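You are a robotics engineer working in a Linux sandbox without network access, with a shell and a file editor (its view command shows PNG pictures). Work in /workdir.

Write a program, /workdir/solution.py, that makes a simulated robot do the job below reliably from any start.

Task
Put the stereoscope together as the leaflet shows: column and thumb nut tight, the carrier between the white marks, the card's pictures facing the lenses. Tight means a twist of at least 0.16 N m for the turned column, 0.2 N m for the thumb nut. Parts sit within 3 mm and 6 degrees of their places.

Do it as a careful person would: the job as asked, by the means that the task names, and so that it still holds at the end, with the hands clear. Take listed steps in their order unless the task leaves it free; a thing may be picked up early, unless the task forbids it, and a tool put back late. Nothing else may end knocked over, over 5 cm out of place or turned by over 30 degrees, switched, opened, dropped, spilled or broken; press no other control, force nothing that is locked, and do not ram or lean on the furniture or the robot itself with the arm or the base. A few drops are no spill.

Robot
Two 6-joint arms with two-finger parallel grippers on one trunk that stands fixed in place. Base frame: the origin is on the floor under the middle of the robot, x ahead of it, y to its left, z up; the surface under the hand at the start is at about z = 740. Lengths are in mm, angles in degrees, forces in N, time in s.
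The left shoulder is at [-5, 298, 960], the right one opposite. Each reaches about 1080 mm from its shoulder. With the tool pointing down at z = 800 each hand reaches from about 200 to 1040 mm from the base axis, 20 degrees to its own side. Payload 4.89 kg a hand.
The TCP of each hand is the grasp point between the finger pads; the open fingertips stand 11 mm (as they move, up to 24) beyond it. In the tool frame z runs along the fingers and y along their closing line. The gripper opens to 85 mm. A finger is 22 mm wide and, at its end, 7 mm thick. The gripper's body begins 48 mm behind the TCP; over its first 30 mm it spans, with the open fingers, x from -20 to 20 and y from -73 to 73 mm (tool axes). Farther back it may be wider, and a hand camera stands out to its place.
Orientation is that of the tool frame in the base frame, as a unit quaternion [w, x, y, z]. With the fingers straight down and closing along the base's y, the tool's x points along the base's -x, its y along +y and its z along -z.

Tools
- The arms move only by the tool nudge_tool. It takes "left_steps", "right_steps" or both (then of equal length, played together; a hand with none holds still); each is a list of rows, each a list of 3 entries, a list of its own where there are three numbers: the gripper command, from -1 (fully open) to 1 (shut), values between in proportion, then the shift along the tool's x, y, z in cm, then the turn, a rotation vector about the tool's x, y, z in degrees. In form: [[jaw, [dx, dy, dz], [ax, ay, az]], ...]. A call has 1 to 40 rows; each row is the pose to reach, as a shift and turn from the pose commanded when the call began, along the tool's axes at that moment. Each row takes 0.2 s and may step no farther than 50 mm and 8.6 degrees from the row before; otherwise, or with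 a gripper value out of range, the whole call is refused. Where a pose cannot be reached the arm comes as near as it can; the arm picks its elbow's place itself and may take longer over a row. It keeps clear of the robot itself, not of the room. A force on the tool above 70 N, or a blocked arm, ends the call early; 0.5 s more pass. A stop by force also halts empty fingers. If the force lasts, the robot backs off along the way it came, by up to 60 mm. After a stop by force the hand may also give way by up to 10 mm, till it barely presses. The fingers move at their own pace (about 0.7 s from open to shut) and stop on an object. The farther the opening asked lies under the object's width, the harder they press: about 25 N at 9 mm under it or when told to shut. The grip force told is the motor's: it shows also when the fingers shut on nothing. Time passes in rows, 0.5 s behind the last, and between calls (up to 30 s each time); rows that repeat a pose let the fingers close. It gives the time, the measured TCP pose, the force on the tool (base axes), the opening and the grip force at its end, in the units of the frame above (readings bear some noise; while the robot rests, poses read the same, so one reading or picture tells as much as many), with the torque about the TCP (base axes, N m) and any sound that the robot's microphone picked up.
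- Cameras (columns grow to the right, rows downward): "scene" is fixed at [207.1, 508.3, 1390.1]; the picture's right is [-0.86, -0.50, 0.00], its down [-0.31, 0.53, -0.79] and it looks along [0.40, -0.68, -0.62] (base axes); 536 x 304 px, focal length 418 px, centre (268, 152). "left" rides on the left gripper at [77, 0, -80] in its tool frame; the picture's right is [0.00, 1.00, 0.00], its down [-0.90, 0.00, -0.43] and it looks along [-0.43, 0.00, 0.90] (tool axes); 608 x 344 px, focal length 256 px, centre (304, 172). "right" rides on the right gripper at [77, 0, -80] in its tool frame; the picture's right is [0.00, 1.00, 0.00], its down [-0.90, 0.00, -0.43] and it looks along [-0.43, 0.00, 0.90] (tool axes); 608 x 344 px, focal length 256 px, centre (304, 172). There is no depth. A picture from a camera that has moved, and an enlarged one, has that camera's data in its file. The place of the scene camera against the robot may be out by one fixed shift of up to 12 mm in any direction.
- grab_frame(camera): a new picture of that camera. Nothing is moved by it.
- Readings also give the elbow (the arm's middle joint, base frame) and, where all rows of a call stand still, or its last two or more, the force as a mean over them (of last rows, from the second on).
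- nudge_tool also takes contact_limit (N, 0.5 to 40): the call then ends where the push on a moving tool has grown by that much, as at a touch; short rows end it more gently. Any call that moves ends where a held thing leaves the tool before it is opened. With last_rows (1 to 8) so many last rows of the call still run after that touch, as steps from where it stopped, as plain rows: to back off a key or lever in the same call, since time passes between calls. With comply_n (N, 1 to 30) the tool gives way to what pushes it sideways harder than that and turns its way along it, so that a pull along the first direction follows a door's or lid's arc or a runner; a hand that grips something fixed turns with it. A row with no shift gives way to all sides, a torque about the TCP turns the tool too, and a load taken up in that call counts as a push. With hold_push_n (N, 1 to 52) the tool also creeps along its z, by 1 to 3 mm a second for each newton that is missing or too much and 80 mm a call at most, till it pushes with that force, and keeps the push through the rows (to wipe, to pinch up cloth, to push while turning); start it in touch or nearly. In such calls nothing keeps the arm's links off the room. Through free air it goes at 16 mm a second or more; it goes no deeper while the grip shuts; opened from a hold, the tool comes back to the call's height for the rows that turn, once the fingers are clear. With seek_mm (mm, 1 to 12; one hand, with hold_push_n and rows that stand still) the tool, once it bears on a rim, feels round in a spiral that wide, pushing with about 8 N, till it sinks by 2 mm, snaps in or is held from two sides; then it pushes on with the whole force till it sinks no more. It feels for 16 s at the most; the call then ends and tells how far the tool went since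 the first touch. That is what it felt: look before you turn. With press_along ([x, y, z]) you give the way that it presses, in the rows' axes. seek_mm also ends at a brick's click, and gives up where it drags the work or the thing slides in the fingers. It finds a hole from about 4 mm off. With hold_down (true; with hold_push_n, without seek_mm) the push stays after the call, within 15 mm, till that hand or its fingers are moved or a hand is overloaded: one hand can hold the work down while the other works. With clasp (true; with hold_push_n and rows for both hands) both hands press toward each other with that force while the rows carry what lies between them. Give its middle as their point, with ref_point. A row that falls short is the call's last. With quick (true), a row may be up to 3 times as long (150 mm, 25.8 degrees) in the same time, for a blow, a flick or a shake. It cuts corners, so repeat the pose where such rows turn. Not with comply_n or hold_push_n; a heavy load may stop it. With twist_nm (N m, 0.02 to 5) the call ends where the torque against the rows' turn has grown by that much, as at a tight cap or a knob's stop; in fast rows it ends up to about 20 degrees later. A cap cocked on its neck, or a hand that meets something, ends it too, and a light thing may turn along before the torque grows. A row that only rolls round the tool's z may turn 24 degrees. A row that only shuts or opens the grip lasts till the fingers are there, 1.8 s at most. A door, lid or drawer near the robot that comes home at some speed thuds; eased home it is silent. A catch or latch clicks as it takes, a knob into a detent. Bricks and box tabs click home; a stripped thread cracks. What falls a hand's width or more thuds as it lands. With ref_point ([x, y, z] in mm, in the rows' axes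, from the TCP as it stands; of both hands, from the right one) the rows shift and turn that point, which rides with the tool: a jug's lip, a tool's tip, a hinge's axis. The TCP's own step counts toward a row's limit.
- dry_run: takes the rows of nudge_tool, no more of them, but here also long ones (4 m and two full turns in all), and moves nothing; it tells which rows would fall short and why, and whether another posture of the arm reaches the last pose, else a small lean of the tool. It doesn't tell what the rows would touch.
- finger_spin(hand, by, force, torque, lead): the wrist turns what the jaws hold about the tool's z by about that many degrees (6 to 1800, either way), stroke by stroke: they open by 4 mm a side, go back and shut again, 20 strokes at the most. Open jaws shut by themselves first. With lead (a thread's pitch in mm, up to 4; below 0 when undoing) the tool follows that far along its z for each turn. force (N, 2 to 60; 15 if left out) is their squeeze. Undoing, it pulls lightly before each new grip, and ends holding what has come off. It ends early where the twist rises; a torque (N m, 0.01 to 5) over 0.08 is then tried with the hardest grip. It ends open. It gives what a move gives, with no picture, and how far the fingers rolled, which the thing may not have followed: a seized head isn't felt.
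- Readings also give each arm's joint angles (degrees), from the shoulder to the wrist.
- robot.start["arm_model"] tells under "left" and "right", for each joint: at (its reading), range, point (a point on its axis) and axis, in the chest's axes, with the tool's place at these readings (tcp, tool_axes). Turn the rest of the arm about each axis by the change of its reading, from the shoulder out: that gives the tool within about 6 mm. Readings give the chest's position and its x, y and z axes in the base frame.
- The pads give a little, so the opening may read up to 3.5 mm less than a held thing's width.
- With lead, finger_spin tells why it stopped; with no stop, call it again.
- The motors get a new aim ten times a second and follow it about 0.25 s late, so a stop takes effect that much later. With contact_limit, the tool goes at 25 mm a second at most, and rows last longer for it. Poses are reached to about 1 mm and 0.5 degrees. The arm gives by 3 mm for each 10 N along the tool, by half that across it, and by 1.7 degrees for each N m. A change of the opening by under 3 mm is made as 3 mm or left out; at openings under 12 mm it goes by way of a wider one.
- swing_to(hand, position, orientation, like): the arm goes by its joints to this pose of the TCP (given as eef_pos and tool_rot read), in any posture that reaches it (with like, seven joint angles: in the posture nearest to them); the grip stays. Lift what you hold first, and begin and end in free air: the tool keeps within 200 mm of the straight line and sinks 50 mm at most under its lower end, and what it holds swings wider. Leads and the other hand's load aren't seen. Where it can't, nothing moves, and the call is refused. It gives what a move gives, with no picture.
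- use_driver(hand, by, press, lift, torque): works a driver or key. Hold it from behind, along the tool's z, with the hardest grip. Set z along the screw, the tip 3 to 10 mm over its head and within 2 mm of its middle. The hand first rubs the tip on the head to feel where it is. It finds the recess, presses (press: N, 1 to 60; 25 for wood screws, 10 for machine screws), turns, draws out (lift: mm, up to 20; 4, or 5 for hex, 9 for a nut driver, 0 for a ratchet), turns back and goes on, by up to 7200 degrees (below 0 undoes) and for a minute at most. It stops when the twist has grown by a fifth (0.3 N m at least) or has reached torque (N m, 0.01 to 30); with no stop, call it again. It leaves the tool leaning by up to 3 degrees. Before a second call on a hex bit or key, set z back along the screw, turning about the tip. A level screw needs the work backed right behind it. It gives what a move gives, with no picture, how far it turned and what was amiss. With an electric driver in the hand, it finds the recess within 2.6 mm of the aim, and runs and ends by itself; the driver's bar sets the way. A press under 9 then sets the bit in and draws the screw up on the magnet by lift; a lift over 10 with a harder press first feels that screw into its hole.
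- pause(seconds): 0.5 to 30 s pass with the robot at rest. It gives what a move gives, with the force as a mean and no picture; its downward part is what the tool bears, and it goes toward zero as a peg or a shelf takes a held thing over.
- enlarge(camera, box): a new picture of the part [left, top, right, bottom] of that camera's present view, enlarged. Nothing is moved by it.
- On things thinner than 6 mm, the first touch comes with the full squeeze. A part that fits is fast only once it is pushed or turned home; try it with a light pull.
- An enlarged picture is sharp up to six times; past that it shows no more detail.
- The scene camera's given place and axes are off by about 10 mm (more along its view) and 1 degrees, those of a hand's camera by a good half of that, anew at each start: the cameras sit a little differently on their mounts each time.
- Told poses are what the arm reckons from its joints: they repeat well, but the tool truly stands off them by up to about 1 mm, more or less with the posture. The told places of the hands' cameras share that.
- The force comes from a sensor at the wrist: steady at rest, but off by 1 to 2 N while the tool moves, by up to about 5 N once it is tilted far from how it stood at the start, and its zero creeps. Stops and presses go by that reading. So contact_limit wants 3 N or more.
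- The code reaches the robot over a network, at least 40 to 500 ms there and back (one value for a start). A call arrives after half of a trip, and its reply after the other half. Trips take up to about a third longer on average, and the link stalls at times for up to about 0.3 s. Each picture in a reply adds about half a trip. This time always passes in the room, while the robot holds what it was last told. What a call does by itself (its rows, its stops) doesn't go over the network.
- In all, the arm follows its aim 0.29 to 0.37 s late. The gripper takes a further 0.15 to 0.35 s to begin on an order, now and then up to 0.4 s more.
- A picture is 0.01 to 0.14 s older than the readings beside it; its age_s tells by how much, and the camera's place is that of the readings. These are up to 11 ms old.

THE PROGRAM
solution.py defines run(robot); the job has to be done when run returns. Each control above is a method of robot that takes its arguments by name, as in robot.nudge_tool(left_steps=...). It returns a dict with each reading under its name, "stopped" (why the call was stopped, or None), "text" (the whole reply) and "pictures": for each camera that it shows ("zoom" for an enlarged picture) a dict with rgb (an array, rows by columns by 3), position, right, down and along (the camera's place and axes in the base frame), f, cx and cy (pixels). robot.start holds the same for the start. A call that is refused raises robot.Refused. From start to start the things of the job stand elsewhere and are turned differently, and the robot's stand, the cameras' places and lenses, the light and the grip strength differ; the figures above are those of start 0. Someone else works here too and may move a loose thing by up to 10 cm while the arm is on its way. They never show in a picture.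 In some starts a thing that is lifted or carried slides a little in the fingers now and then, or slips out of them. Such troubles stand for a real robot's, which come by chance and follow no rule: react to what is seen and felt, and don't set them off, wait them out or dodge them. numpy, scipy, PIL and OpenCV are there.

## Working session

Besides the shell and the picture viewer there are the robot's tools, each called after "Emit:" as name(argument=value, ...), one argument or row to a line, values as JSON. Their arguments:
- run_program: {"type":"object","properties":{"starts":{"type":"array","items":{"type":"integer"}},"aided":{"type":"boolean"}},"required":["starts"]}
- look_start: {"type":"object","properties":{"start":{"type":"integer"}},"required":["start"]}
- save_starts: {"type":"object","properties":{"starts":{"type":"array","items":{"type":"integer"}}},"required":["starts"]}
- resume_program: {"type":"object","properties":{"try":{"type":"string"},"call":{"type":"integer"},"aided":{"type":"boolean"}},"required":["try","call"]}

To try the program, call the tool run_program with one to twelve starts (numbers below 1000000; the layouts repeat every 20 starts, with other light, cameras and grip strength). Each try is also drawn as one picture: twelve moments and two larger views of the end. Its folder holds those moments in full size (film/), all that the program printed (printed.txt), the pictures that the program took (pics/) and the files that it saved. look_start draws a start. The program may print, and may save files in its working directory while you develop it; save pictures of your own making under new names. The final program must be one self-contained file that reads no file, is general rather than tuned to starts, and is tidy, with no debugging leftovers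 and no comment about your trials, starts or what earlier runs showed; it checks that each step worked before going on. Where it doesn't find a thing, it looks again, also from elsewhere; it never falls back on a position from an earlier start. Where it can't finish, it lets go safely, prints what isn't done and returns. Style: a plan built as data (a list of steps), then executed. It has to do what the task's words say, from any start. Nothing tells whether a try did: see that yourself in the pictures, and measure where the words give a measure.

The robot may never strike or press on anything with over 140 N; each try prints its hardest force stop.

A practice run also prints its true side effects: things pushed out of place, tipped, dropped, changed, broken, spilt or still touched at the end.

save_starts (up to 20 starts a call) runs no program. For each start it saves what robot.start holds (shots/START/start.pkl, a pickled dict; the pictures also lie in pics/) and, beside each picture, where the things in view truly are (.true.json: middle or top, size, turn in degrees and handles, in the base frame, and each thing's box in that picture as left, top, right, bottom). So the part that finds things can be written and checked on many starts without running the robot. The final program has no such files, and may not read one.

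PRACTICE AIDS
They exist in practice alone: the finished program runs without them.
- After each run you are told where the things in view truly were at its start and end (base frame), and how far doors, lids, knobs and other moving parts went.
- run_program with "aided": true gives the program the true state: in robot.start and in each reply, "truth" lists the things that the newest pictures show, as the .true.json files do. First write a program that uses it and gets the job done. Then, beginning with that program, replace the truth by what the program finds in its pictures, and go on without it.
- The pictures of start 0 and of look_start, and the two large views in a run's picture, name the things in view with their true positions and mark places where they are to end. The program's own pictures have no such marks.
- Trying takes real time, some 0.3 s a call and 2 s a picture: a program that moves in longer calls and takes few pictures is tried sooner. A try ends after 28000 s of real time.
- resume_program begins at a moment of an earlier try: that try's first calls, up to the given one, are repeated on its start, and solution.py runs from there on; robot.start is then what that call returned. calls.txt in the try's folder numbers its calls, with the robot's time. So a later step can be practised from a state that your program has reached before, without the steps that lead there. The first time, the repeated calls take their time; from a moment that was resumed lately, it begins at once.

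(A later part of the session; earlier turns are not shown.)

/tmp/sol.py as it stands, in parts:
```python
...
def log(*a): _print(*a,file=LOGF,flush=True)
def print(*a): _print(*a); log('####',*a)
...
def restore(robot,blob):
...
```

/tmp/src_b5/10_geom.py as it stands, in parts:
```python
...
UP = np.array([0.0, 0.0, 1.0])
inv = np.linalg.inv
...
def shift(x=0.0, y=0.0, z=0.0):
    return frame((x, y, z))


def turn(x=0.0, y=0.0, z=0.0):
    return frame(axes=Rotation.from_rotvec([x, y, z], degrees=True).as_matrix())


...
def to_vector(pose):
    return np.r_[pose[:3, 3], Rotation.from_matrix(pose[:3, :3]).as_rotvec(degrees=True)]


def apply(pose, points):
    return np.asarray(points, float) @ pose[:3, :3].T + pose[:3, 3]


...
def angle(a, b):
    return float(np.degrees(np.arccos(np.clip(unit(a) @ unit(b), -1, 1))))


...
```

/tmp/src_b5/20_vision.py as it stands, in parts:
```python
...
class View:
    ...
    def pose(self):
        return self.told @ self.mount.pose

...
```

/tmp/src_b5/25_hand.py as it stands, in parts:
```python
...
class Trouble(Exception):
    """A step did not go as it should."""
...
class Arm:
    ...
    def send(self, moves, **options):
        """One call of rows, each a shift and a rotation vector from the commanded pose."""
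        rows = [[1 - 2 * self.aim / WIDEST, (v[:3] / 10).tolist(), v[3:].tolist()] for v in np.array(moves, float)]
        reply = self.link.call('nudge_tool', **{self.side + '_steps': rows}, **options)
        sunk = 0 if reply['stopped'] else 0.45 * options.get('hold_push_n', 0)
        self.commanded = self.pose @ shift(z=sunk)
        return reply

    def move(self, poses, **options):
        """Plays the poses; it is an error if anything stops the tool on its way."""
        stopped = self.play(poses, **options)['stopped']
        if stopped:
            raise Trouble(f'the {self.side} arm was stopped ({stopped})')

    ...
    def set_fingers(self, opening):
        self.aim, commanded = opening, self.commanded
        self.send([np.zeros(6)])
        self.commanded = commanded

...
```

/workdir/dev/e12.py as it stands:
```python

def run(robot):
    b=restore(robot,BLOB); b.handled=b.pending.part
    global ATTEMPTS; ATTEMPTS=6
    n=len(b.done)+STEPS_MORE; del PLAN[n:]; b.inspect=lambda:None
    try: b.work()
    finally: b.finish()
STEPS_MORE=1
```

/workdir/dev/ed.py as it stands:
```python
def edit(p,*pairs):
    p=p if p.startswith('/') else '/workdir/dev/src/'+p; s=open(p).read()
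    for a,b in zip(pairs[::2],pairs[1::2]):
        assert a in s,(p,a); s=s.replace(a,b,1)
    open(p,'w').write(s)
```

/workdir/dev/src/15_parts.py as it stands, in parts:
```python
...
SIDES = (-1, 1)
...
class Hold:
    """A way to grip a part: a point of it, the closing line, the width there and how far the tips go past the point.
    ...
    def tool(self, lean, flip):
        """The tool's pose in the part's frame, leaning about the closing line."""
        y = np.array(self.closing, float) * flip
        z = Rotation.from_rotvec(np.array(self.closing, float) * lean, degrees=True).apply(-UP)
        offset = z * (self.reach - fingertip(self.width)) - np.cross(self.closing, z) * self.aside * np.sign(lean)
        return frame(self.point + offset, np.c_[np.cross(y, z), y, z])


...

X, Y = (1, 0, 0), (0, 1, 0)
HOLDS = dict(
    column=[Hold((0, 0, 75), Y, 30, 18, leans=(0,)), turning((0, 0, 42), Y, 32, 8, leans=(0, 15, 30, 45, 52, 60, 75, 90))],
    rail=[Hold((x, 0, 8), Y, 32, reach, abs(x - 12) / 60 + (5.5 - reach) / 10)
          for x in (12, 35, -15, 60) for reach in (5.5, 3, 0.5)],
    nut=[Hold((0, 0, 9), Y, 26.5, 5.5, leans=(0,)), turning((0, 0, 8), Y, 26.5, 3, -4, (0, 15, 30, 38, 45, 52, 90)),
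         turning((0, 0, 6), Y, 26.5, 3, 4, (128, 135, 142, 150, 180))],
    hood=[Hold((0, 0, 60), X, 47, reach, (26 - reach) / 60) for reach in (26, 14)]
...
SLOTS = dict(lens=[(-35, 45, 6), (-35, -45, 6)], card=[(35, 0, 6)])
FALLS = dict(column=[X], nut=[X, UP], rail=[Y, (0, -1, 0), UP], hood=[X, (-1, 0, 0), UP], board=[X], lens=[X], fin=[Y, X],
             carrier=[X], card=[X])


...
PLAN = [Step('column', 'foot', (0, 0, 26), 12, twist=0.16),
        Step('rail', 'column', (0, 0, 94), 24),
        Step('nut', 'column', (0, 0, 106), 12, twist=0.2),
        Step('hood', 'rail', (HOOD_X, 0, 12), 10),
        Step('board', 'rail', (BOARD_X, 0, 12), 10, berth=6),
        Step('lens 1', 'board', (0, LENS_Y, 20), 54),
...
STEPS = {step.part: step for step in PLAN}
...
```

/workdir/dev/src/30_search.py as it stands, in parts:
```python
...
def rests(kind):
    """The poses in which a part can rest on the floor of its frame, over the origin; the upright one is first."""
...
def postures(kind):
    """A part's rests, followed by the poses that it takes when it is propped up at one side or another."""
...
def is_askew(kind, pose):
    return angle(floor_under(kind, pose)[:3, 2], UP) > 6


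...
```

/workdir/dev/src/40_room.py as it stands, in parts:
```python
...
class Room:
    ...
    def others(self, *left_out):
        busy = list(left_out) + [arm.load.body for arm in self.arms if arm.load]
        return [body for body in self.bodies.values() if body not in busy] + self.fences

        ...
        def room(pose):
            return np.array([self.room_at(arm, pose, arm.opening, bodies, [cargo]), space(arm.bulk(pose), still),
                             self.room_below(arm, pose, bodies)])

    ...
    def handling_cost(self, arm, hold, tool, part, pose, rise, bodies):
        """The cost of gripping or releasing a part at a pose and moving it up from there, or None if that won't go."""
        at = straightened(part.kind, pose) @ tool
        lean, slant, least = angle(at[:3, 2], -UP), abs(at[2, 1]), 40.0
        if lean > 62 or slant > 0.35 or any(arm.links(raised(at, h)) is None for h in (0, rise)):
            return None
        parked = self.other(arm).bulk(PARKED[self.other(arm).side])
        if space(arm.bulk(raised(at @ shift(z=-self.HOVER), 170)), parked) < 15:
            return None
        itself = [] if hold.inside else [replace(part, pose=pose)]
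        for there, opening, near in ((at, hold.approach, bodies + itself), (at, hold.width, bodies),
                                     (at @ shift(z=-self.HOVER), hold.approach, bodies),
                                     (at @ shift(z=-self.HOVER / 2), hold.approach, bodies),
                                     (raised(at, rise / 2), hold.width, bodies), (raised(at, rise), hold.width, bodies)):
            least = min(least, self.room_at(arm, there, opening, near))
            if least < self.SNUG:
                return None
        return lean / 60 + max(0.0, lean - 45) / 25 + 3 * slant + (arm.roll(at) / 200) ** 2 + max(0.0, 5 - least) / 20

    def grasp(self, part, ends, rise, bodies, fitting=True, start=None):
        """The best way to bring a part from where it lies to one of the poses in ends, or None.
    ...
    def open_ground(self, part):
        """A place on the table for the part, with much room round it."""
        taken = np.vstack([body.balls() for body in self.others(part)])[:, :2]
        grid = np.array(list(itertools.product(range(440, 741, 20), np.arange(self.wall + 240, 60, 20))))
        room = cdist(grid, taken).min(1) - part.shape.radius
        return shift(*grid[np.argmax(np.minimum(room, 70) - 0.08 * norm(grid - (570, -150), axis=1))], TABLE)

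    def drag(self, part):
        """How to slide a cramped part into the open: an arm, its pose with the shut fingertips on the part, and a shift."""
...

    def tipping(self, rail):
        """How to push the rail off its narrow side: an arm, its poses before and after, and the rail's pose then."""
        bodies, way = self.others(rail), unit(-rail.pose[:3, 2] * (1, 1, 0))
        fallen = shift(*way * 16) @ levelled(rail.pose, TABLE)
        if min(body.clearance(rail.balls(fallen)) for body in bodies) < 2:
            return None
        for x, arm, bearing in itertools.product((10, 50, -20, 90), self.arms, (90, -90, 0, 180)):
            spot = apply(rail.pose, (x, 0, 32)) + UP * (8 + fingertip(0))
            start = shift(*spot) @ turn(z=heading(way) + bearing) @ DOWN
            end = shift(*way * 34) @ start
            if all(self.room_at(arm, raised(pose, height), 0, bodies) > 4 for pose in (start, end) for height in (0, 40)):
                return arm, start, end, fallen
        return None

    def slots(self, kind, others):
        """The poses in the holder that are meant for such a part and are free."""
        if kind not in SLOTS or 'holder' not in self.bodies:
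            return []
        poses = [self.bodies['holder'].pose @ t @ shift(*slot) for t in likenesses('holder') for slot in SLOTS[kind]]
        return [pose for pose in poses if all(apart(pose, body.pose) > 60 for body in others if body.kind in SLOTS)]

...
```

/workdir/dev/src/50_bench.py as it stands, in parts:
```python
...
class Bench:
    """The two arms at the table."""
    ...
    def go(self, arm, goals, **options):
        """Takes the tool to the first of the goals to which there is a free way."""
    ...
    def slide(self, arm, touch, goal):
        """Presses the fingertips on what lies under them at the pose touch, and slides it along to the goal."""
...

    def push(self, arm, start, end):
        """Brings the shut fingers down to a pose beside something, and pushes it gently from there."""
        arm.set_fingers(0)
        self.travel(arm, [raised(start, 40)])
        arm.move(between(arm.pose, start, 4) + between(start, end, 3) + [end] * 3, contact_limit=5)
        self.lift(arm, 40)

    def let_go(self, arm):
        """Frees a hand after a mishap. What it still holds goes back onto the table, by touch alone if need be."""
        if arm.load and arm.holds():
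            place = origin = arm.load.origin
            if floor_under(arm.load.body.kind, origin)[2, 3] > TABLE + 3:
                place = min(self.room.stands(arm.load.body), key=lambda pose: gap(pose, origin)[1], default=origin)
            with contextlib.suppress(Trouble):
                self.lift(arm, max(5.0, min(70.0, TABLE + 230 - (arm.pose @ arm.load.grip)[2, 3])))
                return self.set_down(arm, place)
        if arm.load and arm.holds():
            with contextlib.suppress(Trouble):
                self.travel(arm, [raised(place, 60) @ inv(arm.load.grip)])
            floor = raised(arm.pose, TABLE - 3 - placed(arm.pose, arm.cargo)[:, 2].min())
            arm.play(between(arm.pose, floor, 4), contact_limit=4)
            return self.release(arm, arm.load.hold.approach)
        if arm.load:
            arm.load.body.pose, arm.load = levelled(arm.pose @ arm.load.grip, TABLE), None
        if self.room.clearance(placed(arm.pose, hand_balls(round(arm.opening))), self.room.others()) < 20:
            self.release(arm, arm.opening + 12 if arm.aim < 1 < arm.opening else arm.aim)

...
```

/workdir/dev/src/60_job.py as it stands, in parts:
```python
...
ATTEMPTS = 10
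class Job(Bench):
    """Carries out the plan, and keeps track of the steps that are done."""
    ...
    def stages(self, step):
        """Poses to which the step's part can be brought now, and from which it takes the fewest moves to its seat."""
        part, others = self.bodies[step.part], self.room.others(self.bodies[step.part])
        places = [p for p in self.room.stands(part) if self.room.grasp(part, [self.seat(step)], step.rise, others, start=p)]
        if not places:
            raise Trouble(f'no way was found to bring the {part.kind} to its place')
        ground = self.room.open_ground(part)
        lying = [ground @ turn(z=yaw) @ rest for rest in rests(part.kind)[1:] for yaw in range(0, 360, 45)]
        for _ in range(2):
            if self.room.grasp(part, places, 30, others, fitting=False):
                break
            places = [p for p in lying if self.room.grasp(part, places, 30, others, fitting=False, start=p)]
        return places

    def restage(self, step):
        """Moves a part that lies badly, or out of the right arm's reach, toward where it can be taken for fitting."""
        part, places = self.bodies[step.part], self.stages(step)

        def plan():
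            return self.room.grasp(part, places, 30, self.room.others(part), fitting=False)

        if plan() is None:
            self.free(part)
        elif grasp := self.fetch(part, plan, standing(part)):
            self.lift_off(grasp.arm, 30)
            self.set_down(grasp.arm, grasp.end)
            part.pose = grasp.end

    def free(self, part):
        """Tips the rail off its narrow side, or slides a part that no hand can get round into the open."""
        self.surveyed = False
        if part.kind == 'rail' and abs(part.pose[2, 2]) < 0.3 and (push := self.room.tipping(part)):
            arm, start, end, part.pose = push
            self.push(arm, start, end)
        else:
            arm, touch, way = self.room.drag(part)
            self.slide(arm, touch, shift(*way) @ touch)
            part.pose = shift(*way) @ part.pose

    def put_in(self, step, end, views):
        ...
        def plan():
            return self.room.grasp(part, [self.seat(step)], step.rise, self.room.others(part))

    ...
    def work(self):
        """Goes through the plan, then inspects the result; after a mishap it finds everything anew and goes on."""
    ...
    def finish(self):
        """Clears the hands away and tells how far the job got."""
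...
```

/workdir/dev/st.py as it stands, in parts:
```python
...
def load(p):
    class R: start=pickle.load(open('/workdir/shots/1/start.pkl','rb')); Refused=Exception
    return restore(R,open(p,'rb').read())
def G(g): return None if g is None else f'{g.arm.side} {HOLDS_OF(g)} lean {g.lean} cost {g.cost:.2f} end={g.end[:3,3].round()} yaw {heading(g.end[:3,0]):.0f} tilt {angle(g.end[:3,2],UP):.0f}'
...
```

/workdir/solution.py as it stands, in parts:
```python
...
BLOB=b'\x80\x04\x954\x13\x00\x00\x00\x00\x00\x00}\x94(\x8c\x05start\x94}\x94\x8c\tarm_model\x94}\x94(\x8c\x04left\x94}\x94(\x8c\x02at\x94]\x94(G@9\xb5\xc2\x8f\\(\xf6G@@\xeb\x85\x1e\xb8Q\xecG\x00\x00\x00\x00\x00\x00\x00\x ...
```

```bash
cd /workdir; cat dev/harness.py dev/sum.sh dev/mk.py dev/st.py; cat runs/037_start106/log.txt | cut -c1-220 | head -80
```

```text
# ---- development harness ----
import pickle, time, os
from PIL import Image
np.set_printoptions(precision=2,suppress=True,linewidth=170)
_print=print; LOGF=open('log.txt','w')
def log(*a): _print(*a,file=LOGF,flush=True)
def print(*a): _print(*a); log('####',*a)
def overlay(view,bodies,label=''):
    im=(255*(view.rgb/255.)**0.7).astype(np.uint8)
    for b in bodies:
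        t=Trace(view,b,1.0)
        if not t.count: continue
        m,tr=t.match(np.zeros(t.count),max(.5,1/t.scale))
        for p,w in zip(t.pixels,tr/t.weight):
            cv2.circle(im,tuple(int(round(v*16)) for v in p),12,(0,255,0) if w>.4 else (255,0,255),-1,cv2.LINE_AA,4)
    im=im[::-1,::-1].copy(); cv2.putText(im,label,(3,14),0,0.5,(255,255,0),1)
    return im
COUNT=[0,0]; QUIET=[0]
def _save(view,body,share):
    COUNT[0]+=1; Image.fromarray(overlay(view,[body],f'{COUNT[0]} c{COUNT[1]} {body.kind} {share:.2f}')).save(f'fit{COUNT[0]:03d}.jpg',quality=88); return f'#{COUNT[0]}'
TRUTH=[[]]
TNAME={'foot':'iron foot','rail':'slide rail','hood':'eye hood','board':'lens board','lens':'framed lens','fin':'dividing fin','carrier':'card carrier','card':'stereo card','column':'turned column','nut':'thumb nut','holder':'slotted holder','leaflet':'leaflet'}
def _true(b):
    ts=[t for t in TRUTH[0] if t['name']==TNAME[b.kind]]
    return min(ts,key=lambda t:norm(b.middle-t['centre'])) if ts else None
def _at(b):
    t=_true(b); return f'at={b.pose[:3,3].round(1)} yaw={heading(b.pose[:3,0]):.1f} tilt={angle(b.pose[:3,2],UP):.1f}'+(f" ERR={(b.middle-t['centre']).round(1)} T{t['yaw']:.0f}/{t['tilt']}" if t else '')
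def _inhand(arm):
    b=replace(arm.load.body,pose=arm.pose@arm.load.grip); t=_true(b)
    return f" TRUE-in-tool={apply(inv(arm.pose),t['centre']).round(1)} est={apply(arm.load.grip,b.shape.middle).round(1)} T{t['yaw']:.0f}/{t['tilt']} est{heading(b.pose[:3,0]):.0f}/{angle(b.pose[:3,2],UP):.0f}" if t else ''
_confirm=confirm
def confirm(body,views,spread,reach=6.0):
    old=body.pose
    try: _confirm(body,views,spread,reach)
    finally:
        a,b=edge_share(body,views),edge_share(body,views[-1:]); log(f'  confirm{_save(views[-1],body,b)} {body.kind} n={len(views)} {a:.2f} last={b:.2f} d={to_vector(inv(old)@body.pose).round(1)} {_at(body)}')
_examine=examine
def examine(body,views,*a,**k):
    f=_examine(body,views,*a,**k)
    log(f'  examine{_save(views[-1].without(body),f.body,f.edges) if len(views)<6 else ""} {body.kind} n={len(views)} e={f.edges:.2f} c={f.colours:.2f}{f" facing={facing(f.body,[v.without(body) for v in views]):.2f}" if body.kind=="card" else ""} d={to_vector(inv(body.pose)@f.body.pose).round(1)} {_at(f.body)}'); return f
_cg=Bench.check_grip
def _check_grip(self,arm,near):
    old=arm.load.seen
    try: return _cg(self,arm,near)
    finally:
        v=LAST[0].from_tool(); v.screens=v.screens[-1:]; b=replace(arm.load.body,pose=arm.load.seen); sh=edge_share(b,[v])
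        log(f'  grip{_save(v,b,sh)} {b.kind} share={sh:.2f}/{arm.load.share:.2f} change={to_vector(inv(old)@arm.load.seen).round(1)} seen-grip={to_vector(inv(arm.load.grip)@arm.load.seen).round(1)}'+_inhand(arm))
Bench.check_grip=_check_grip
def _wrap(cls,name,show):
    f=getattr(cls,name); static=isinstance(cls.__dict__[name],staticmethod)
    def g(*a,**k):
        t=time.process_time(); r=f(*a,**k); log(f'  {name}:',show(r,*a),f'cpu={time.process_time()-t:.1f}' if time.process_time()-t>2 else ''); return r
    setattr(cls,name,staticmethod(g) if static else g)
_wrap(Bench,'lower',lambda r,arm,seat,d:f'{r:.1f} {to_vector(inv(seat)@arm.pose@arm.load.grip).round(1)}')
_wrap(Bench,'feel',lambda r,s,arm,seat,*a:f'{r} {to_vector(inv(seat)@arm.pose@arm.load.grip).round(1)}')
_wrap(Bench,'take',lambda r,s,p,g,*a:f'{g.arm.side} {g.hold.point} reach {g.hold.reach} lean {angle(g.tool[:3,2],-UP):.0f} cost {g.cost:.2f} opening {g.arm.opening} share {g.arm.load.share:.2f}'+_inhand(g.arm))
_wrap(Bench,'calibrate',lambda r,s,a:f'{a.side} {to_vector(a.mount.pose)} {[round(edge_share(g.body,g.views),2) for g in a.pads]}')
_wrap(Job,'survey',lambda r,s:f'wall {s.room.wall} mount {to_vector(s.right.mount.pose)}')
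_wrap(Job,'find_fallen',lambda r,s,p,*a:f'{p.kind} e={r.edges:.2f} c={r.colours:.2f} '+(_at(r.body) if r.body else ''))
_wrap(Job,'choose_bearing',lambda r,s:r)
_wrap(Job,'follow_rail',lambda r,s,v:_at(s.bodies['rail']))
_wrap(Job,'fits',lambda r,s,st,*a:f'{st.part} {r} {to_vector(inv(s.own_seat(st))@s.bodies[st.part].pose).round(1)}')
_wrap(Room,'drag',lambda r,s,p:f'{r[0].side} at {r[1][:3,3].round()} z {r[1][:3,2]} way {r[2]}')
_wrap(Job,'stages',lambda r,*a:f'{len(r)} {[(round(heading(p[:3,1])),round(angle(p[:3,2],UP))) for p in r]}')
_wrap(Arm,'weigh',lambda r,*a:r)
_wrap(Room,'rolls',lambda r,*a:r)
_call=Link.call
def _logged(self,control,**k):
    r=_call(self,control,**k); COUNT[1]+=1; TRUTH[0]=r.get('truth') or TRUTH[0]
    if control not in('enlarge','grab_frame'):
        side='left' if 'left_steps' in k or k.get('hand')=='left' else 'right'
        opt={a:b for a,b in k.items() if not a.endswith('_steps') and a not in('ref_point','press_along')}
        extra=[l for l in r['text'].split('\n') if any(w in l.lower() for w in('sound','thud','click','crack','heard'))]
        log(f"    call{COUNT[1]} t={r['time_s']} {side[0]} {'' if control=='nudge_tool' else control} {opt} pos={r[side+'_eef_pos']} F={r[side+'_wrist_force']} T={r[side+'_ft_torque'][2]} o={r[side+'_opening']} {(r['stopped'] or '')[:90]} {extra or ''}")
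    return r
Link.call=_logged
_picture=Arm.picture
def _lpic(self,*a,**k):
    v=LAST[0]=_picture(self,*a,**k); TCPS[COUNT[1]]=(self.side,v.tool,self.opening,v.mount.pose,v.mount.table); pickle.dump(TCPS,open('tcps.pkl','wb')); return v
LAST=[None]; TCPS={}; Arm.picture=_lpic
def snapshot(b,label):
    st=dict(start=dict(arm_model=b.link.robot.start['arm_model']),bodies={k:(v.kind,v.pose) for k,v in b.bodies.items()},wall=b.room.wall,back=b.room.back,fences=[f.pose for f in b.room.fences],count=list(COUNT),done=[s.part for s in b.done],bearing=b.bearing,
        arms={a.side:dict(mount=a.mount.pose,table=a.mount.table,aim=a.aim,pads=bool(a.pads),load=a.load and dict(name=[k for k,v in b.bodies.items() if v is a.load.body][0],hold=HOLDS[a.load.body.kind].index(a.load.hold),rest=(a.load.origin,a.load.free,a.load.grip,a.load.seen,a.load.share))) for a in b.room.arms})
    pickle.dump(st,open(f'state_{COUNT[1]:03d}_{label.replace(" ","")}.pkl','wb'))
_perform=Job.perform
def _lperform(self,step):
    log('=====',step.part,'t',self.link.readings['time_s'],'call',COUNT[1]); snapshot(self,step.part)
    try: return _perform(self,step)
    except Trouble: snapshot(self,'trouble'); raise
Job.perform=_lperform
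_inspect=Job.inspect
def _linspect(self):
    log('===== inspect t',self.link.readings['time_s'],'call',COUNT[1]); snapshot(self,'inspect'); _inspect(self)
Job.inspect=_linspect
def restore(robot,blob):
    st=pickle.loads(blob); pic=dict(rgb=np.full((344,608,3),100,np.uint8),right=[0,1,0],down=[.9026,0,.4306],along=[.4306,0,-.9026],f=255.5,cx=304,cy=172)
    robot.start=dict(st['start'],**{k:v for k,v in robot.start.items() if k!='pictures'},pictures=dict(left=pic,right=pic))
    b=Job(robot); COUNT[:]=st['count']; b.room.wall,b.room.back,b.room.fences=st['wall'],st['back'],[Body(NEIGHBOURS,p) for p in st['fences']]
    b.bodies.update({k:Body(SHAPES[kind],pose,kind) for k,(kind,pose) in st['bodies'].items()}); b.done=[STEPS[k] for k in st['done']]; b.bearing=st['bearing']; b.surveyed=True
    for a in b.room.arms:
        s=st['arms'][a.side]; a.mount.pose,a.mount.table,a.aim=s['mount'],s['table'],s['aim']
        if s['pads']: a.pads=[Guess(Body(SHAPES['nut'],np.eye(4)),[],FREE)]
        if s['load']: p=b.bodies[s['load']['name']]; a.load=Load(p,HOLDS[p.kind][s['load']['hold']],*s['load']['rest'])
    return b
#!/bin/bash
# short digest of a run's log
grep -v "^    call" $1/log.txt | grep "lower\|feel\|fits.*False\|====\|####\|grip#\|stages\|drag\|bearing\|take:" | cut -c1-${W:-215} | sed 's/  */ /g; s/-0\. /0 /g; s/ 0\. / 0 /g'
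# mk.py [-o out] [experiment.py ...] [state.pkl]  -> solution.py ; mk.py final
import sys,glob,pickle
a=sys.argv[1:]; out='/workdir/solution.py'
if a[:1]==['-o']: out=a[1]; a=a[2:]
s=''.join(open(f).read() for f in sorted(glob.glob('/workdir/dev/src/[0-9]*.py')))
if a!=['final']:
    s+=open('/workdir/dev/harness.py').read()
    for f in a: s+=open(f).read() if f.endswith('.py') else f'\nBLOB={open(f,"rb").read()!r}\n'
open(out,'w').write(s); compile(s,'s','exec')
# load a state for offline planning:  j=load(path)
import sys,glob,pickle,time,os
os.makedirs('/tmp/st',exist_ok=True); os.chdir('/tmp/st')
exec(compile(''.join(open(f).read() for f in sorted(glob.glob('/workdir/dev/src/[0-9]*.py')))+open('/workdir/dev/harness.py').read(),'src','exec'))
def load(p):
    class R: start=pickle.load(open('/workdir/shots/1/start.pkl','rb')); Refused=Exception
    return restore(R,open(p,'rb').read())
def G(g): return None if g is None else f'{g.arm.side} {HOLDS_OF(g)} lean {g.lean} cost {g.cost:.2f} end={g.end[:3,3].round()} yaw {heading(g.end[:3,0]):.0f} tilt {angle(g.end[:3,2],UP):.0f}'
def HOLDS_OF(g): return (g.hold.point,g.hold.reach)
===== rail t 275.2 call 107
  choose_bearing: 0.0 
  stages: 0 [] cpu=5.4
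  drag: right at [ 762. -162.  796.] z [ 0.  0. -1.] way [-49.89  33.33   0.  ] 
    call108 t=284.1 r  {} pos=[770.7, -223.8, 921.9] F=[-0.6, -0.4, 0.0] T=0.0 o=0.0  
    call109 t=286.8 r  {'quick': True} pos=[762.6, -163.0, 878.3] F=[-0.6, -0.6, 0.6] T=0.01 o=0.0  
    call110 t=290.4 r  {'contact_limit': 5} pos=[762.8, -162.4, 807.8] F=[-0.2, -0.6, 0.5] T=0.0 o=0.0  
    call111 t=293.4 r  {'contact_limit': 3} pos=[762.4, -162.4, 794.7] F=[-0.2, -0.2, 1.3] T=0.02 o=0.0 stopped in row 11 (right hand): the force on the tool changed by as much as was asked; the 
    call112 t=296.4 r  {'hold_push_n': 4} pos=[712.3, -128.5, 787.5] F=[-0.2, -0.3, -0.1] T=0.01 o=0.0  
    call113 t=297.8 r  {} pos=[712.4, -128.5, 804.9] F=[-0.5, -0.4, -0.3] T=0.0 o=0.0  
    call114 t=298.8 r  {} pos=[712.4, -128.5, 804.9] F=[-0.5, -0.4, -0.5] T=-0.01 o=0.0  
    call115 t=300.8 r  {} pos=[712.7, -128.3, 875.7] F=[-0.2, -0.6, 0.1] T=-0.01 o=0.0  
    call116 t=301.8 r  {} pos=[712.7, -128.3, 875.5] F=[-0.5, -0.7, 0.0] T=-0.01 o=0.0  
    call117 t=304.7 r  {'quick': True} pos=[451.1, -148.6, 1101.1] F=[-0.5, -0.2, 0.3] T=0.01 o=0.0  
    call119 t=307.2 r  {'quick': True} pos=[450.1, -349.7, 1101.0] F=[-0.3, -0.3, 0.2] T=0.0 o=0.0  
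    call121 t=309.8 r  {'quick': True} pos=[700.6, -319.6, 1100.4] F=[-0.5, -0.3, 0.2] T=0.01 o=0.0  
    call123 t=311.9 r  {'quick': True} pos=[790.2, -279.8, 1099.9] F=[-0.5, -0.4, 0.3] T=0.0 o=0.0  
    call125 t=314.5 r  {'quick': True} pos=[720.1, -249.8, 1099.7] F=[-0.3, -0.4, 0.1] T=-0.01 o=0.0  
    call127 t=318.2 r  {'quick': True} pos=[720.0, -19.3, 1099.8] F=[-0.4, -0.7, 0.4] T=0.0 o=0.0  
    call129 t=322.1 r  {'quick': True} pos=[620.6, 149.8, 1100.1] F=[-0.1, -0.4, 0.2] T=-0.01 o=0.0  
    call131 t=324.8 r  {'quick': True} pos=[450.1, 59.7, 1100.3] F=[-0.3, -0.1, 0.0] T=-0.02 o=0.0  
  examine foot n=8 e=0.70 c=0.67 d=[ 0.2  0.5  0.5 -0.   0.2  1.1] at=[ 750.1 -238.4  740.5] yaw=-15.2 tilt=0.2 ERR=[2.2 1.6 0.5] T-156/0
  examine holder n=8 e=0.61 c=0.66 d=[ 0.4 -0.1  0.1  0.  -0.   0.2] at=[ 814.8 -510.6  740.1] yaw=3.9 tilt=0.0
  examine leaflet n=8 e=0.60 c=0.74 d=[ 0.3  0.2  0.3  0.1  0.  -0.1] at=[ 939.4 -282.8  740.3] yaw=-2.0 tilt=0.1
  examine hood n=8 e=0.69 c=0.64 d=[-0.   0.1  0.9 -0.1 -0.   0. ] at=[589.8 -83.3 740.9] yaw=-67.4 tilt=0.1 ERR=[0.8 1.7 0.6] T-68/0
  examine nut n=8 e=0.64 c=0.59 d=[ 0.   0.3 -0.4  0.  -0.  -0.5] at=[ 568.8 -442.3  739.6] yaw=-14.8 tilt=0.0 ERR=[ 2.8  1.7 -0.4] T-96/0
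  examine carrier n=8 e=0.64 c=0.53 d=[ 0.  -0.   0.3  0.  -0.1 -0. ] at=[868.2  38.9 740.3] yaw=4.7 tilt=0.1 ERR=[-0.9  0.9  0.3] T5/0
  examine board n=8 e=0.69 c=0.43 d=[-0.2 -0.2  0.6 -0.  -0.2 -0. ] at=[958.9  14.5 740.6] yaw=9.2 tilt=0.2 ERR=[-0.2  1.5  0.6] T-171/0
  examine fin n=8 e=0.67 c=0.56 d=[ 0.  -0.1  0.1 -0.  -0.   0.1] at=[807.6  -9.2 740.1] yaw=67.6 tilt=0.0 ERR=[0.6 1.8 0.1] T67/0
  examine card n=8 e=0.77 c=0.80 facing=2.26 d=[-0.6  0.5  0.5  0.9  1.6  0.1] at=[ 847.1 -506.6  746.5] yaw=4.0 tilt=1.8 ERR=[1.4 2.8 0.9] T4/0
  examine lens n=8 e=0.64 c=0.65 d=[-0.1  0.5 -0.1  0.  -0.6  0.2] at=[ 776.7 -466.3  745.9] yaw=7.3 tilt=0.6 ERR=[ 2.4  2.6 -0.1] T4/0
  examine lens n=8 e=0.69 c=0.65 d=[ 0.1  0.3  0.3  0.6 -0.   0. ] at=[ 781.8 -555.5  746.3] yaw=5.7 tilt=0.6 ERR=[1.8 3.2 0.3] T4/0
  examine rail n=8 e=0.27 c=0.23 d=[  1.5   0.5 -10.7  -4.5   0.1  -0.6] at=[ 707.2 -152.1  755.5] yaw=14.1 tilt=94.5 ERR=[-26.8  16.   -0.2] T14/119
  examine rail n=8 e=0.13 c=0.15 d=[-0.3 -0.   0.1  0.   0.  -0.1] at=[ 747.8 -239.2  860.1] yaw=-0.1 tilt=0.0 ERR=[ 16.9 -84.3 116.1] T14/119
  examine rail n=8 e=0.41 c=0.44 d=[ 0.4 -0.   0.2 -0.1  0.  -0.1] at=[ 753.3 -152.6  740.2] yaw=-165.8 tilt=0.1 ERR=[ 2.6 -0.1 -3.8] T14/119
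  examine rail n=8 e=0.54 c=0.20 d=[-1.5 -1.2  1.  -0.  -0.1  0.3] at=[310.8 -65.5 741. ] yaw=-89.7 tilt=0.1 ERR=[-430.1   79.5   -3. ] T14/119
  examine rail n=8 e=0.50 c=0.21 d=[-2.  -0.7  1.2 -0.1 -0.   0.4] at=[ 311.3 -149.   741.2] yaw=-89.6 tilt=0.1 ERR=[-429.6   -4.    -2.8] T14/119
  examine rail n=8 e=0.39 c=0.56 d=[-3.1 -0.7  0.3 -2.   0.8  1.2] at=[ 748.  -144.4  756.7] yaw=-166.5 tilt=92.0 ERR=[-0.1 -2.4  1.1] T14/119
  examine rail n=8 e=0.31 c=0.52 d=[ 0.4  1.1  0.4  3.7  0.4 -0.6] at=[ 677.3 -173.6  754.9] yaw=13.9 tilt=86.3 ERR=[-56.6  -5.6   0.8] T14/119
  examine rail n=8 e=0.39 c=0.57 d=[  19.8    0.9    1.     1.2    3.4 -178.8] at=[ 754.  -142.9  756.9] yaw=-166.5 tilt=92.2 ERR=[ 5.8 -0.9  1.3] T14/119
  examine rail n=8 e=0.29 c=0.33 d=[  22.5   -1.3   -0.7    1.6   -2.  -179.5] at=[ 654.2 -167.6  754.7] yaw=-166.7 tilt=88.7 ERR=[-94.  -25.6  -0.1] T14/119
  examine rail n=8 e=0.49 c=0.48 d=[-3.5  1.2  2.9 -7.9  1.1  0.4] at=[ 753.3 -153.6  757.2] yaw=-166.0 tilt=171.9 ERR=[ 2.6  0.6 -9. ] T14/119
  examine rail n=8 e=0.49 c=0.48 d=[-1.2  2.   2.6 -7.8  0.9  0.4] at=[ 754.  -153.4  757.4] yaw=-166.0 tilt=172.0 ERR=[ 3.2  0.7 -8.8] T14/119
    call133 t=357.8 r  {'quick': True} pos=[680.3, -112.5, 921.5] F=[-0.6, -0.5, 0.1] T=0.01 o=0.0  
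    call135 t=361.3 r  {'quick': True} pos=[709.6, -162.5, 921.5] F=[-0.7, -0.4, 0.3] T=0.01 o=0.0  
    call137 t=364.3 r  {'quick': True} pos=[743.4, -128.6, 921.2] F=[-0.7, -0.9, -0.1] T=-0.02 o=0.0  
    call139 t=366.6 r  {'quick': True} pos=[739.1, -146.0, 921.6] F=[-0.6, 0.1, 0.1] T=-0.01 o=0.0  
  examine rail n=8 e=0.39 c=0.48 d=[-1.8  0.5  1.1 -3.6  0.2  0.1] at=[ 755.6 -152.3  756.4] yaw=-166.1 tilt=168.5 ERR=[ 4.6  2.5 -9.6] T14/119
  examine rail n=8 e=0.36 c=0.49 d=[-3.3 -0.5 -0.2  0.7  2.3  0.2] at=[ 752.1 -158.   763.9] yaw=-166.1 tilt=163.7 ERR=[ 0.7 -2.4 -1.7] T14/119
  examine rail n=8 e=0.35 c=0.47 d=[ 2.1 -0.8 -0.5 -0.2 -2.5  0.1] at=[ 745.5 -157.2  760.3] yaw=-167.8 tilt=174.7 ERR=[-4.3 -4.1 -6.5] T14/119
  examine rail n=8 e=0.33 c=0.49 d=[-4.2 -2.1  0.6  0.8 -1.9  1.3] at=[ 747.5 -160.4  771.4] yaw=-169.0 tilt=171.0 ERR=[-1.5 -7.1  4. ] T14/119
  examine rail n=8 e=0.35 c=0.49 d=[ 1.6 -0.9  1.3  4.6 -0.3 -0.1] at=[ 750.3 -156.5  763.6] yaw=-165.5 tilt=175.2 ERR=[-0.3 -4.9 -2.2] T14/119
  examine rail n=8 e=0.34 c=0.50 d=[ 0.1 -2.   0.5  1.  -1.   0.9] at=[ 767.3 -155.2  771. ] yaw=-168.7 tilt=171.9 ERR=[18.2 -2.   3.7] T14/119
  examine rail n=8 e=0.42 c=0.52 d=[-1.2  1.1 -0.8 -2.1  0.4 -0.2] at=[ 733.2 -160.1  754.9] yaw=14.0 tilt=92.1 ERR=[-0.7  8.  -0.5] T14/119
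  examine rail n=8 e=0.31 c=0.44 d=[ 1.6 -0.9 -0.7 -0.  -0.1 -0.2] at=[ 730.2 -160.6  749.6] yaw=12.1 tilt=4.3 ERR=[-1.9 -3.7  6.3] T14/119
  examine rail n=8 e=0.31 c=0.45 d=[  20.9   -1.    -0.5    0.2    0.  -179.8] at=[ 764.  -153.6  751.3] yaw=-167.5 tilt=4.3 ERR=[12.5 -0.9  6.5] T14/119
  examine rail n=8 e=0.34 c=0.44 d=[-0.4  0.5 -1.  -0.1 -0.1 -0.2] at=[ 748.3 -152.8  739. ] yaw=-165.9 tilt=0.1 ERR=[-2.3 -0.3 -5. ] T14/119
  examine rail n=8 e=0.31 c=0.45 d=[ 20.9   0.4  -0.6   0.1  -0.  179.9] at=[ 730.6 -160.7  749.6] yaw=12.1 tilt=4.3 ERR=[-1.4 -3.7  6.3] T14/119
  examine rail n=8 e=0.42 c=0.55 d=[ 0.1  0.3 -0.5 -2.9 -0.1  0.3] at=[ 733.4 -160.6  754.6] yaw=14.0 tilt=95.0 ERR=[-0.5  7.4 -1.3] T14/119
  examine rail n=8 e=0.42 c=0.54 d=[ 0.6  0.2 -0.6 -4.6 -2.9  0.3] at=[ 733.3 -160.3  754.1] yaw=14.0 tilt=93.9 ERR=[-0.7  7.8 -1.6] T14/119
  examine rail n=8 e=0.40 c=0.52 d=[ 0.4  0.  -0.1  2.3 -2.5  0.5] at=[ 733.  -159.8  755.4] yaw=13.6 tilt=92.6 ERR=[-0.9  8.2 -0.2] T14/119
  examine rail n=8 e=0.43 c=0.55 d=[-0.4  0.6 -0.4 -1.5  2.7  0.5] at=[ 733.6 -161.   754.9] yaw=14.1 tilt=96.5 ERR=[-0.4  7.1 -1.4] T14/119
  examine rail n=8 e=0.42 c=0.52 d=[-0.5  0.1  0.7 -2.7  2.8  0.2] at=[ 733.2 -159.9  754.3] yaw=14.0 tilt=92.0 ERR=[-0.7  8.1 -1.1] T14/119
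  examine rail n=8 e=0.44 c=0.55 d=[ 0.  -0.4 -0.5 -1.6  0.   0. ] at=[ 733.7 -161.4  755.3] yaw=14.1 tilt=98.1 ERR=[-0.3  6.6 -1.2] T14/119
  examine rail n=8 e=0.42 c=0.54 d=[ 0.4 -0.2  0.2  0.  -2.8 -0.1] at=[ 733.3 -160.3  754.5] yaw=14.0 tilt=93.6 ERR=[-0.7  7.8 -1.2] T14/119
  examine rail n=8 e=0.43 c=0.56 d=[ 0.6  0.3 -0.7  1.9 -2.8 -0. ] at=[ 733.6 -161.2  755.1] yaw=14.1 tilt=97.4 ERR=[-0.4  6.8 -1.4] T14/119
  examine rail n=8 e=0.48 c=0.52 d=[-0.5 -0.7 -1.3 -5.3  2.7  0.5] at=[ 734.1 -162.5  756.4] yaw=14.1 tilt=104.6 ERR=[ 0.2  5.3 -1.4] T14/119
  examine rail n=8 e=0.42 c=0.55 d=[-0.6 -0.3  1.  -1.1  2.9 -0.2] at=[ 733.4 -160.6  754.6] yaw=14.0 tilt=94.7 ERR=[-0.6  7.5 -1.4] T14/119
  examine rail n=8 e=0.43 c=0.47 d=[-2.  -0.5  6.1 -2.2  1.2  0.1] at=[ 757.5 -151.1  750.4] yaw=-165.9 tilt=166.4 ERR=[  6.3   4.  -15.4] T14/119
  examine rail n=8 e=0.41 c=0.46 d=[ 1.  -0.5  6.2  2.2 -0.   0. ] at=[ 754.8 -151.4  749.9] yaw=-165.6 tilt=173.5 ERR=[  3.6   2.2 -15.9] T14/119
  examine rail n=8 e=0.42 c=0.47 d=[ 1.3 -0.1  5.3  2.5  0.4  0.3] at=[ 754.5 -151.8  750.7] yaw=-165.6 tilt=168.2 ERR=[  3.    2.8 -14.8] T14/119
  examine rail n=8 e=0.44 c=0.48 d=[-2.3 -0.4  7.5  0.2  4.5  0.3] at=[ 757.6 -151.   749.6] yaw=-165.9 tilt=166.0 ERR=[  6.3   4.1 -16. ] T14/119
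  examine rail n=8 e=0.43 c=0.48 d=[-2.4 -1.   7.9 -7.2  4.6  0.2] at=[ 757.8 -151.2  749.2] yaw=-165.8 tilt=164.2 ERR=[  6.3   4.3 -16.3] T14/119
  examine rail n=8 e=0.43 c=0.46 d=[ 0.4  0.1  0.9  3.6  0.  -0. ] at=[ 757.2 -150.8  748.8] yaw=-165.9 tilt=169.6 ERR=[  6.    3.7 -17. ] T14/119
  examine rail n=8 e=0.43 c=0.48 d=[ 1.5 -0.8 -0.  -4.7 -2.6 -0.1] at=[ 756.7 -151.5  749.2] yaw=-165.8 tilt=164.1 ERR=[  5.2   4.  -16.3] T14/119
  examine rail n=8 e=0.44 c=0.47 d=[ 1.8  0.6  0.2  5.9 -2.6  0.1] at=[ 756.3 -151.1  749.1] yaw=-165.8 tilt=169.1 ERR=[  5.    3.4 -16.7] T14/119
  examine rail n=8 e=0.44 c=0.47 d=[-0.4  0.6  1.2  5.4  2.9 -0.1] at=[ 757.5 -150.8  748.9] yaw=-165.9 tilt=168.6 ERR=[  6.2   3.9 -16.8] T14/119
  examine rail n=8 e=0.43 c=0.48 d=[-0.6 -0.8  1.  -4.9  3.  -0. ] at=[ 757.7 -151.2  749.1] yaw=-165.8 tilt=164.0 ERR=[  6.3   4.3 -16.4] T14/119
  examine rail n=8 e=0.37 c=0.48 d=[-0.1 -0.   0.3  1.9  0.6 -0. ] at=[ 752.1 -157.9  763.6] yaw=-165.9 tilt=165.6 ERR=[ 0.8 -2.7 -2. ] T14/119
  examine rail n=8 e=0.38 c=0.47 d=[ 1.6 -0.4 -1.3  2.9 -2.   0.1] at=[ 751.1 -158.3  764.8] yaw=-165.9 tilt=169.4 ERR=[-0.2 -3.8 -0.9] T14/119
```

View /workdir/runs/037_start106/film.png

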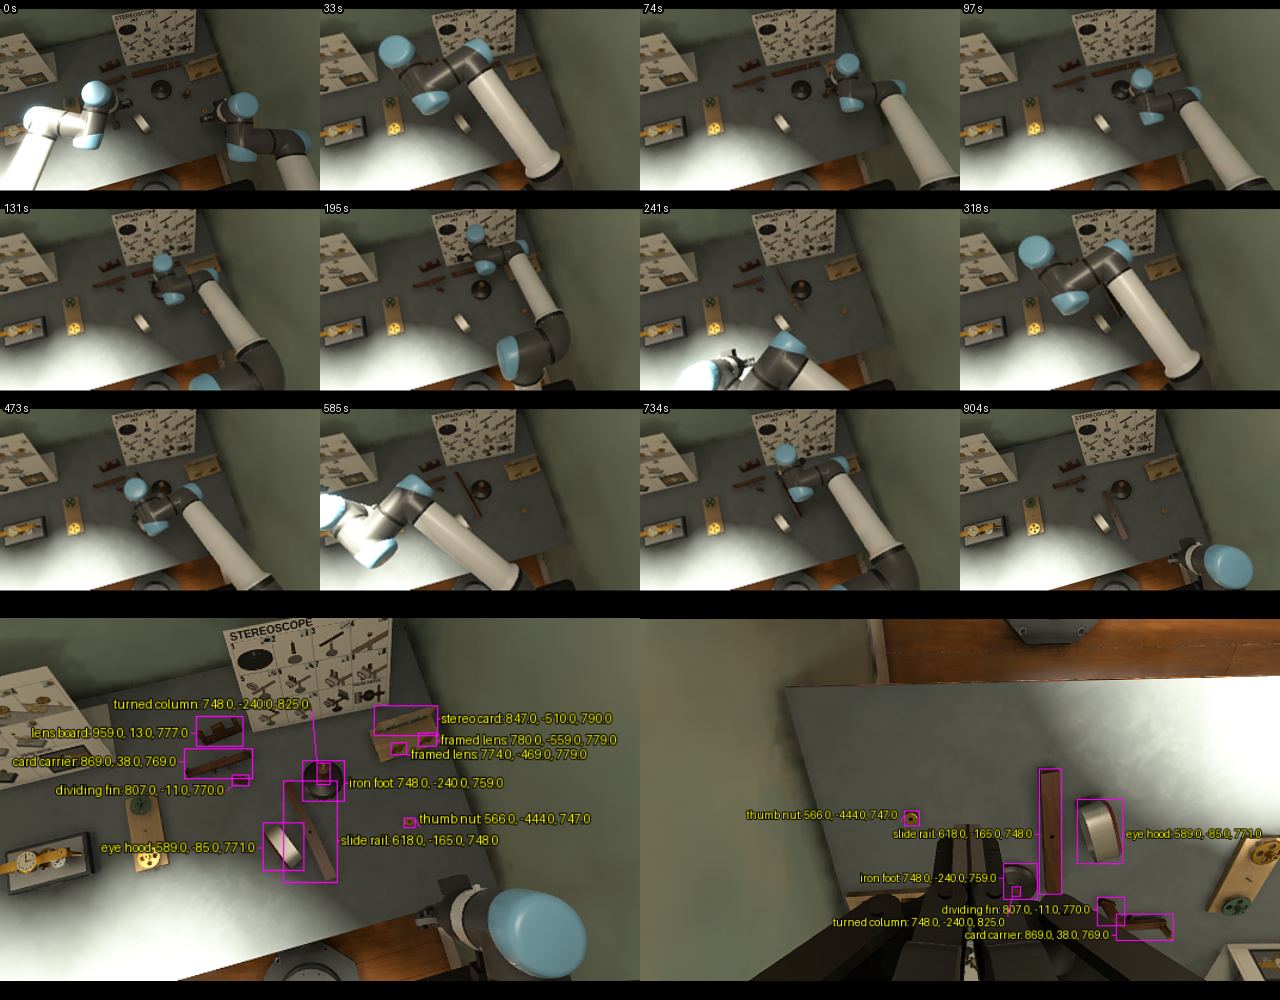

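```bash
cd /workdir/dev; cat ed.py; cp -r src /tmp/src_b6; python3 - <<'EOF'
exec(open('/workdir/dev/ed.py').read())
edit('15_parts.py',
"""        z = Rotation.from_rotvec(np.array(self.closing, float) * lean, degrees=True).apply(-UP)
""","""        z = Rotation.from_rotvec(np.array(self.closing, float) * lean, degrees=True).apply(Y if y[2] else -UP)
""",
"""X, Y = (1, 0, 0), (0, 1, 0)
""","""X, Y, Z = (1, 0, 0), (0, 1, 0), (0, 0, 1)
""",
"""          for x in (12, 35, -15, 60) for reach in (5.5, 3, 0.5)],
""","""          for x in (12, 35, -15, 60) for reach in (5.5, 3, 0.5)]
    + [Hold((x, side * 10, 6), Z, 12, 5, 1.0, (90 + side * 90,), False) for x in (12, 60, -20) for side in SIDES],
""",
"""FALLS = dict(column=[X], nut=[X, UP], rail=[Y, (0, -1, 0), UP], hood=[X, (-1, 0, 0), UP], board=[X], lens=[X], fin=[Y, X],
             carrier=[X], card=[X])
""","""# The sides onto which a part can fall, and tilted poses from which it tips upright when it is let go.
FALLS = dict(column=[X], nut=[X, Z], rail=[Y, (0, -1, 0), (0, 2, 1), (0, -2, 1), Z], hood=[X, (-1, 0, 0), Z], board=[X],
             lens=[X], fin=[Y, X], carrier=[X], card=[X])
TIPPED = dict(rail=[shift(y=side * 16) @ turn(x=-side * 55) @ shift(y=-side * 16) for side in SIDES])
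""")
s=open('/workdir/dev/src/40_room.py').read()
a=s.index("    def tipping(self, rail):"); b=s.index("    def slots(self")
open('/workdir/dev/src/40_room.py','w').write(s[:a]+s[b:])
edit('40_room.py',"slant > 0.35","slant > 0.62")
s=open('/workdir/dev/src/50_bench.py').read()
a=s.index("    def push(self, arm"); b=s.index("    def let_go(self")
open('/workdir/dev/src/50_bench.py','w').write(s[:a]+s[b:])
edit('60_job.py',
"""        ground = self.room.open_ground(part)
        lying""","""        places += [place @ tilt for place in places for tilt in TIPPED.get(part.kind, ())]
        ground = self.room.open_ground(part)
        lying""",
"""        if plan() is None:
            self.free(part)
""","""        if plan() is None:
            arm, touch, way = self.room.drag(part)
            self.slide(arm, touch, shift(*way) @ touch)
            part.pose, self.surveyed = shift(*way) @ part.pose, False
""",
"""            part.pose = grasp.end

    def free(self, part):
        \"\"\"Tips the rail off its narrow side, or slides a part that no hand can get round into the open.\"\"\"
        self.surveyed = False
        if part.kind == 'rail' and abs(part.pose[2, 2]) < 0.3 and (push := self.room.tipping(part)):
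            arm, start, end, part.pose = push
            self.push(arm, start, end)
        else:
            arm, touch, way = self.room.drag(part)
            self.slide(arm, touch, shift(*way) @ touch)
            part.pose = shift(*way) @ part.pose
""","""            part.pose, self.surveyed = grasp.end, not is_askew(part.kind, grasp.end)
""",
"""        \"\"\"Moves a part that lies badly, or out of the right arm's reach, toward where it can be taken for fitting.\"\"\"
""","""        \"\"\"Moves a part that lies badly, or out of the right arm's reach, toward where it can be taken for fitting.

        If no hand can get round it, it is slid into the open.
        \"\"\"
""")
EOF
cat > /tmp/q.py <<'EOF'
exec(open('/workdir/dev/st.py').read())
print([round(angle(r[:3,2],UP),1) for r in rests('rail')], len(postures('rail')))
j=load('/workdir/runs/037_start106/state_107_rail.pkl'); st=STEPS['rail']; p=j.bodies['rail']
t=time.time(); pl=j.stages(st); print(len(pl),time.time()-t); print(G(j.room.grasp(p,pl,30,j.room.others(p),fitting=False)),time.time()-t)
p.pose=shift(734,-168,740)@turn(z=14)@rests('rail')[3]
t=time.time(); pl=j.stages(st); print(len(pl),time.time()-t); print(G(j.room.grasp(p,pl,30,j.room.others(p),fitting=False)),time.time()-t)
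p.pose=shift(734,-168,740)@turn(z=14)@rests('rail')[4]
t=time.time(); pl=j.stages(st); print(len(pl),time.time()-t); print(G(j.room.grasp(p,pl,30,j.room.others(p),fitting=False)),time.time()-t)
EOF
python3 /tmp/q.py
```

```text
def edit(p,*pairs):
    p=p if p.startswith('/') else '/workdir/dev/src/'+p; s=open(p).read()
    for a,b in zip(pairs[::2],pairs[1::2]):
        assert a in s,(p,a); s=s.replace(a,b,1)
    open(p,'w').write(s)
[0.0, 90.0, 90.0, 119.9, 119.9, 177.2] 78
36 1.4092905521392822
right ((60, -10, 6), 5) lean 0 cost 3.32 end=[ 440. -279.  753.] yaw 0 tilt 55 1.6368732452392578
36 1.7673084735870361
right ((60, -10, 6), 5) lean 0 cost 5.31 end=[ 440. -279.  753.] yaw 0 tilt 55 2.4168050289154053
28 31.63962483406067
None 31.75265073776245
```

```bash
cd /workdir; python3 dev/mk.py dev/e12.py runs/036_start106/state_107_rail.pkl; cat > dev/e13.py <<'EOF'

DROPS=collections.Counter(DROP_PLAN)
_go=Bench.go
def _dgo(self,arm,goals,**options):
    goals=list(goals); load=arm.load
    if load and goals and load.hold.fitting and DROPS[self.handled]>0 and load.body is self.bodies[self.handled] and not getattr(self,'restaging',0):
        route=self.room.route(arm,goals[0])
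        if route and len(route)>3:
            DROPS[self.handled]-=1; rng=np.random.default_rng(int(abs(arm.pose[:3,3]).sum()*100)); k=int(rng.integers(2,len(route)+1))
            if k>2: arm.move(route[:k-2])
            moves=[to_vector(inv(arm.commanded)@p) for p in (route+[route[-1]]*3)[k-2:k+2]]
            arm.aim=min(85,load.hold.width+14); arm.send(moves); arm.set_fingers(0)
            log('>>>> DROP',self.handled,f'row {k}/{len(route)}',(arm.pose@load.grip)[:3,3].round())
            raise Trouble(f'the {load.body.kind} was dropped')
    return _go(self,arm,goals,**options)
Bench.go=_dgo
_restage=Job.restage
def _drestage(self,step):
    self.restaging=1
    try: return _restage(self,step)
    finally: self.restaging=0
Job.restage=_drestage
def run(robot):
    global ATTEMPTS; ATTEMPTS=6
    b=restore(robot,BLOB) if 'BLOB' in globals() else Job(robot); b.inspect=lambda:None
    try:
        while True:
            b.work(); st=b.pending
            if st is None or st.part in('column','rail','board','carrier','card'): break
            log('>>>> SKIP',st.part); PLAN.remove(st); del STEPS[st.part]
    finally: b.finish()
EOF
sed -i 's/grep "lower/grep ">>>>\\|find_fallen\\|lower/' dev/sum.sh
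```

```text
(no output)
```

Emit:
resume_program(
  try="036_start106",
  call=107,
  aided=true,
)

```text
start 106: the program ran to its end; ended at 413 s after 64 calls; force stops 0; side effects: none; picture: runs/038_start106/film.png
truly, at the start (base frame, mm): iron foot middle [748.0, -240.0, 759.0], turned -156.0 degrees; slide rail middle [880.0, -245.0, 751.0], turned -90.0 degrees; eye hood middle [589.0, -85.0, 771.0], turned -68.0 degrees; lens board middle [959.0, 13.0, 777.0], turned -171.0 degrees; framed lens middle [774.0, -469.0, 779.0], turned 4.0 degrees; framed lens middle [780.0, -559.0, 779.0], turned 4.0 degrees; dividing fin middle [807.0, -11.0, 770.0], turned 67.0 degrees; card carrier middle [869.0, 38.0, 769.0], turned 5.0 degrees; stereo card middle [847.0, -510.0, 790.0], turned 4.0 degrees; turned column middle [681.0, -367.0, 799.0], turned -70.0 degrees; thumb nut middle [566.0, -444.0, 747.0], turned -96.0 degrees; new wheel middle [655.0, 275.0, 764.0], turned -90.0 degrees; peg board middle [730.0, 275.0, 752.0], turned -90.0 degrees; corroded wheel middle [805.0, 275.0, 764.0], turned -90.0 degrees; slotted holder middle [812.0, -512.0, 748.0], turned -86.0 degrees
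truly, at the end (base frame, mm): iron foot middle [748.0, -240.0, 759.0], turned -156.0 degrees; slide rail middle [758.0, -240.0, 871.0], turned 0.0 degrees; eye hood middle [589.0, -85.0, 771.0], turned -68.0 degrees; lens board middle [959.0, 13.0, 777.0], turned -171.0 degrees; framed lens middle [774.0, -469.0, 779.0], turned 4.0 degrees; framed lens middle [780.0, -559.0, 779.0], turned 4.0 degrees; dividing fin middle [807.0, -11.0, 770.0], turned 67.0 degrees; card carrier middle [869.0, 38.0, 769.0], turned 5.0 degrees; stereo card middle [847.0, -510.0, 790.0], turned 4.0 degrees; turned column middle [748.0, -240.0, 825.0], turned 118.0 degrees; thumb nut middle [566.0, -444.0, 747.0], turned -96.0 degrees
The stereoscope is put together.
```

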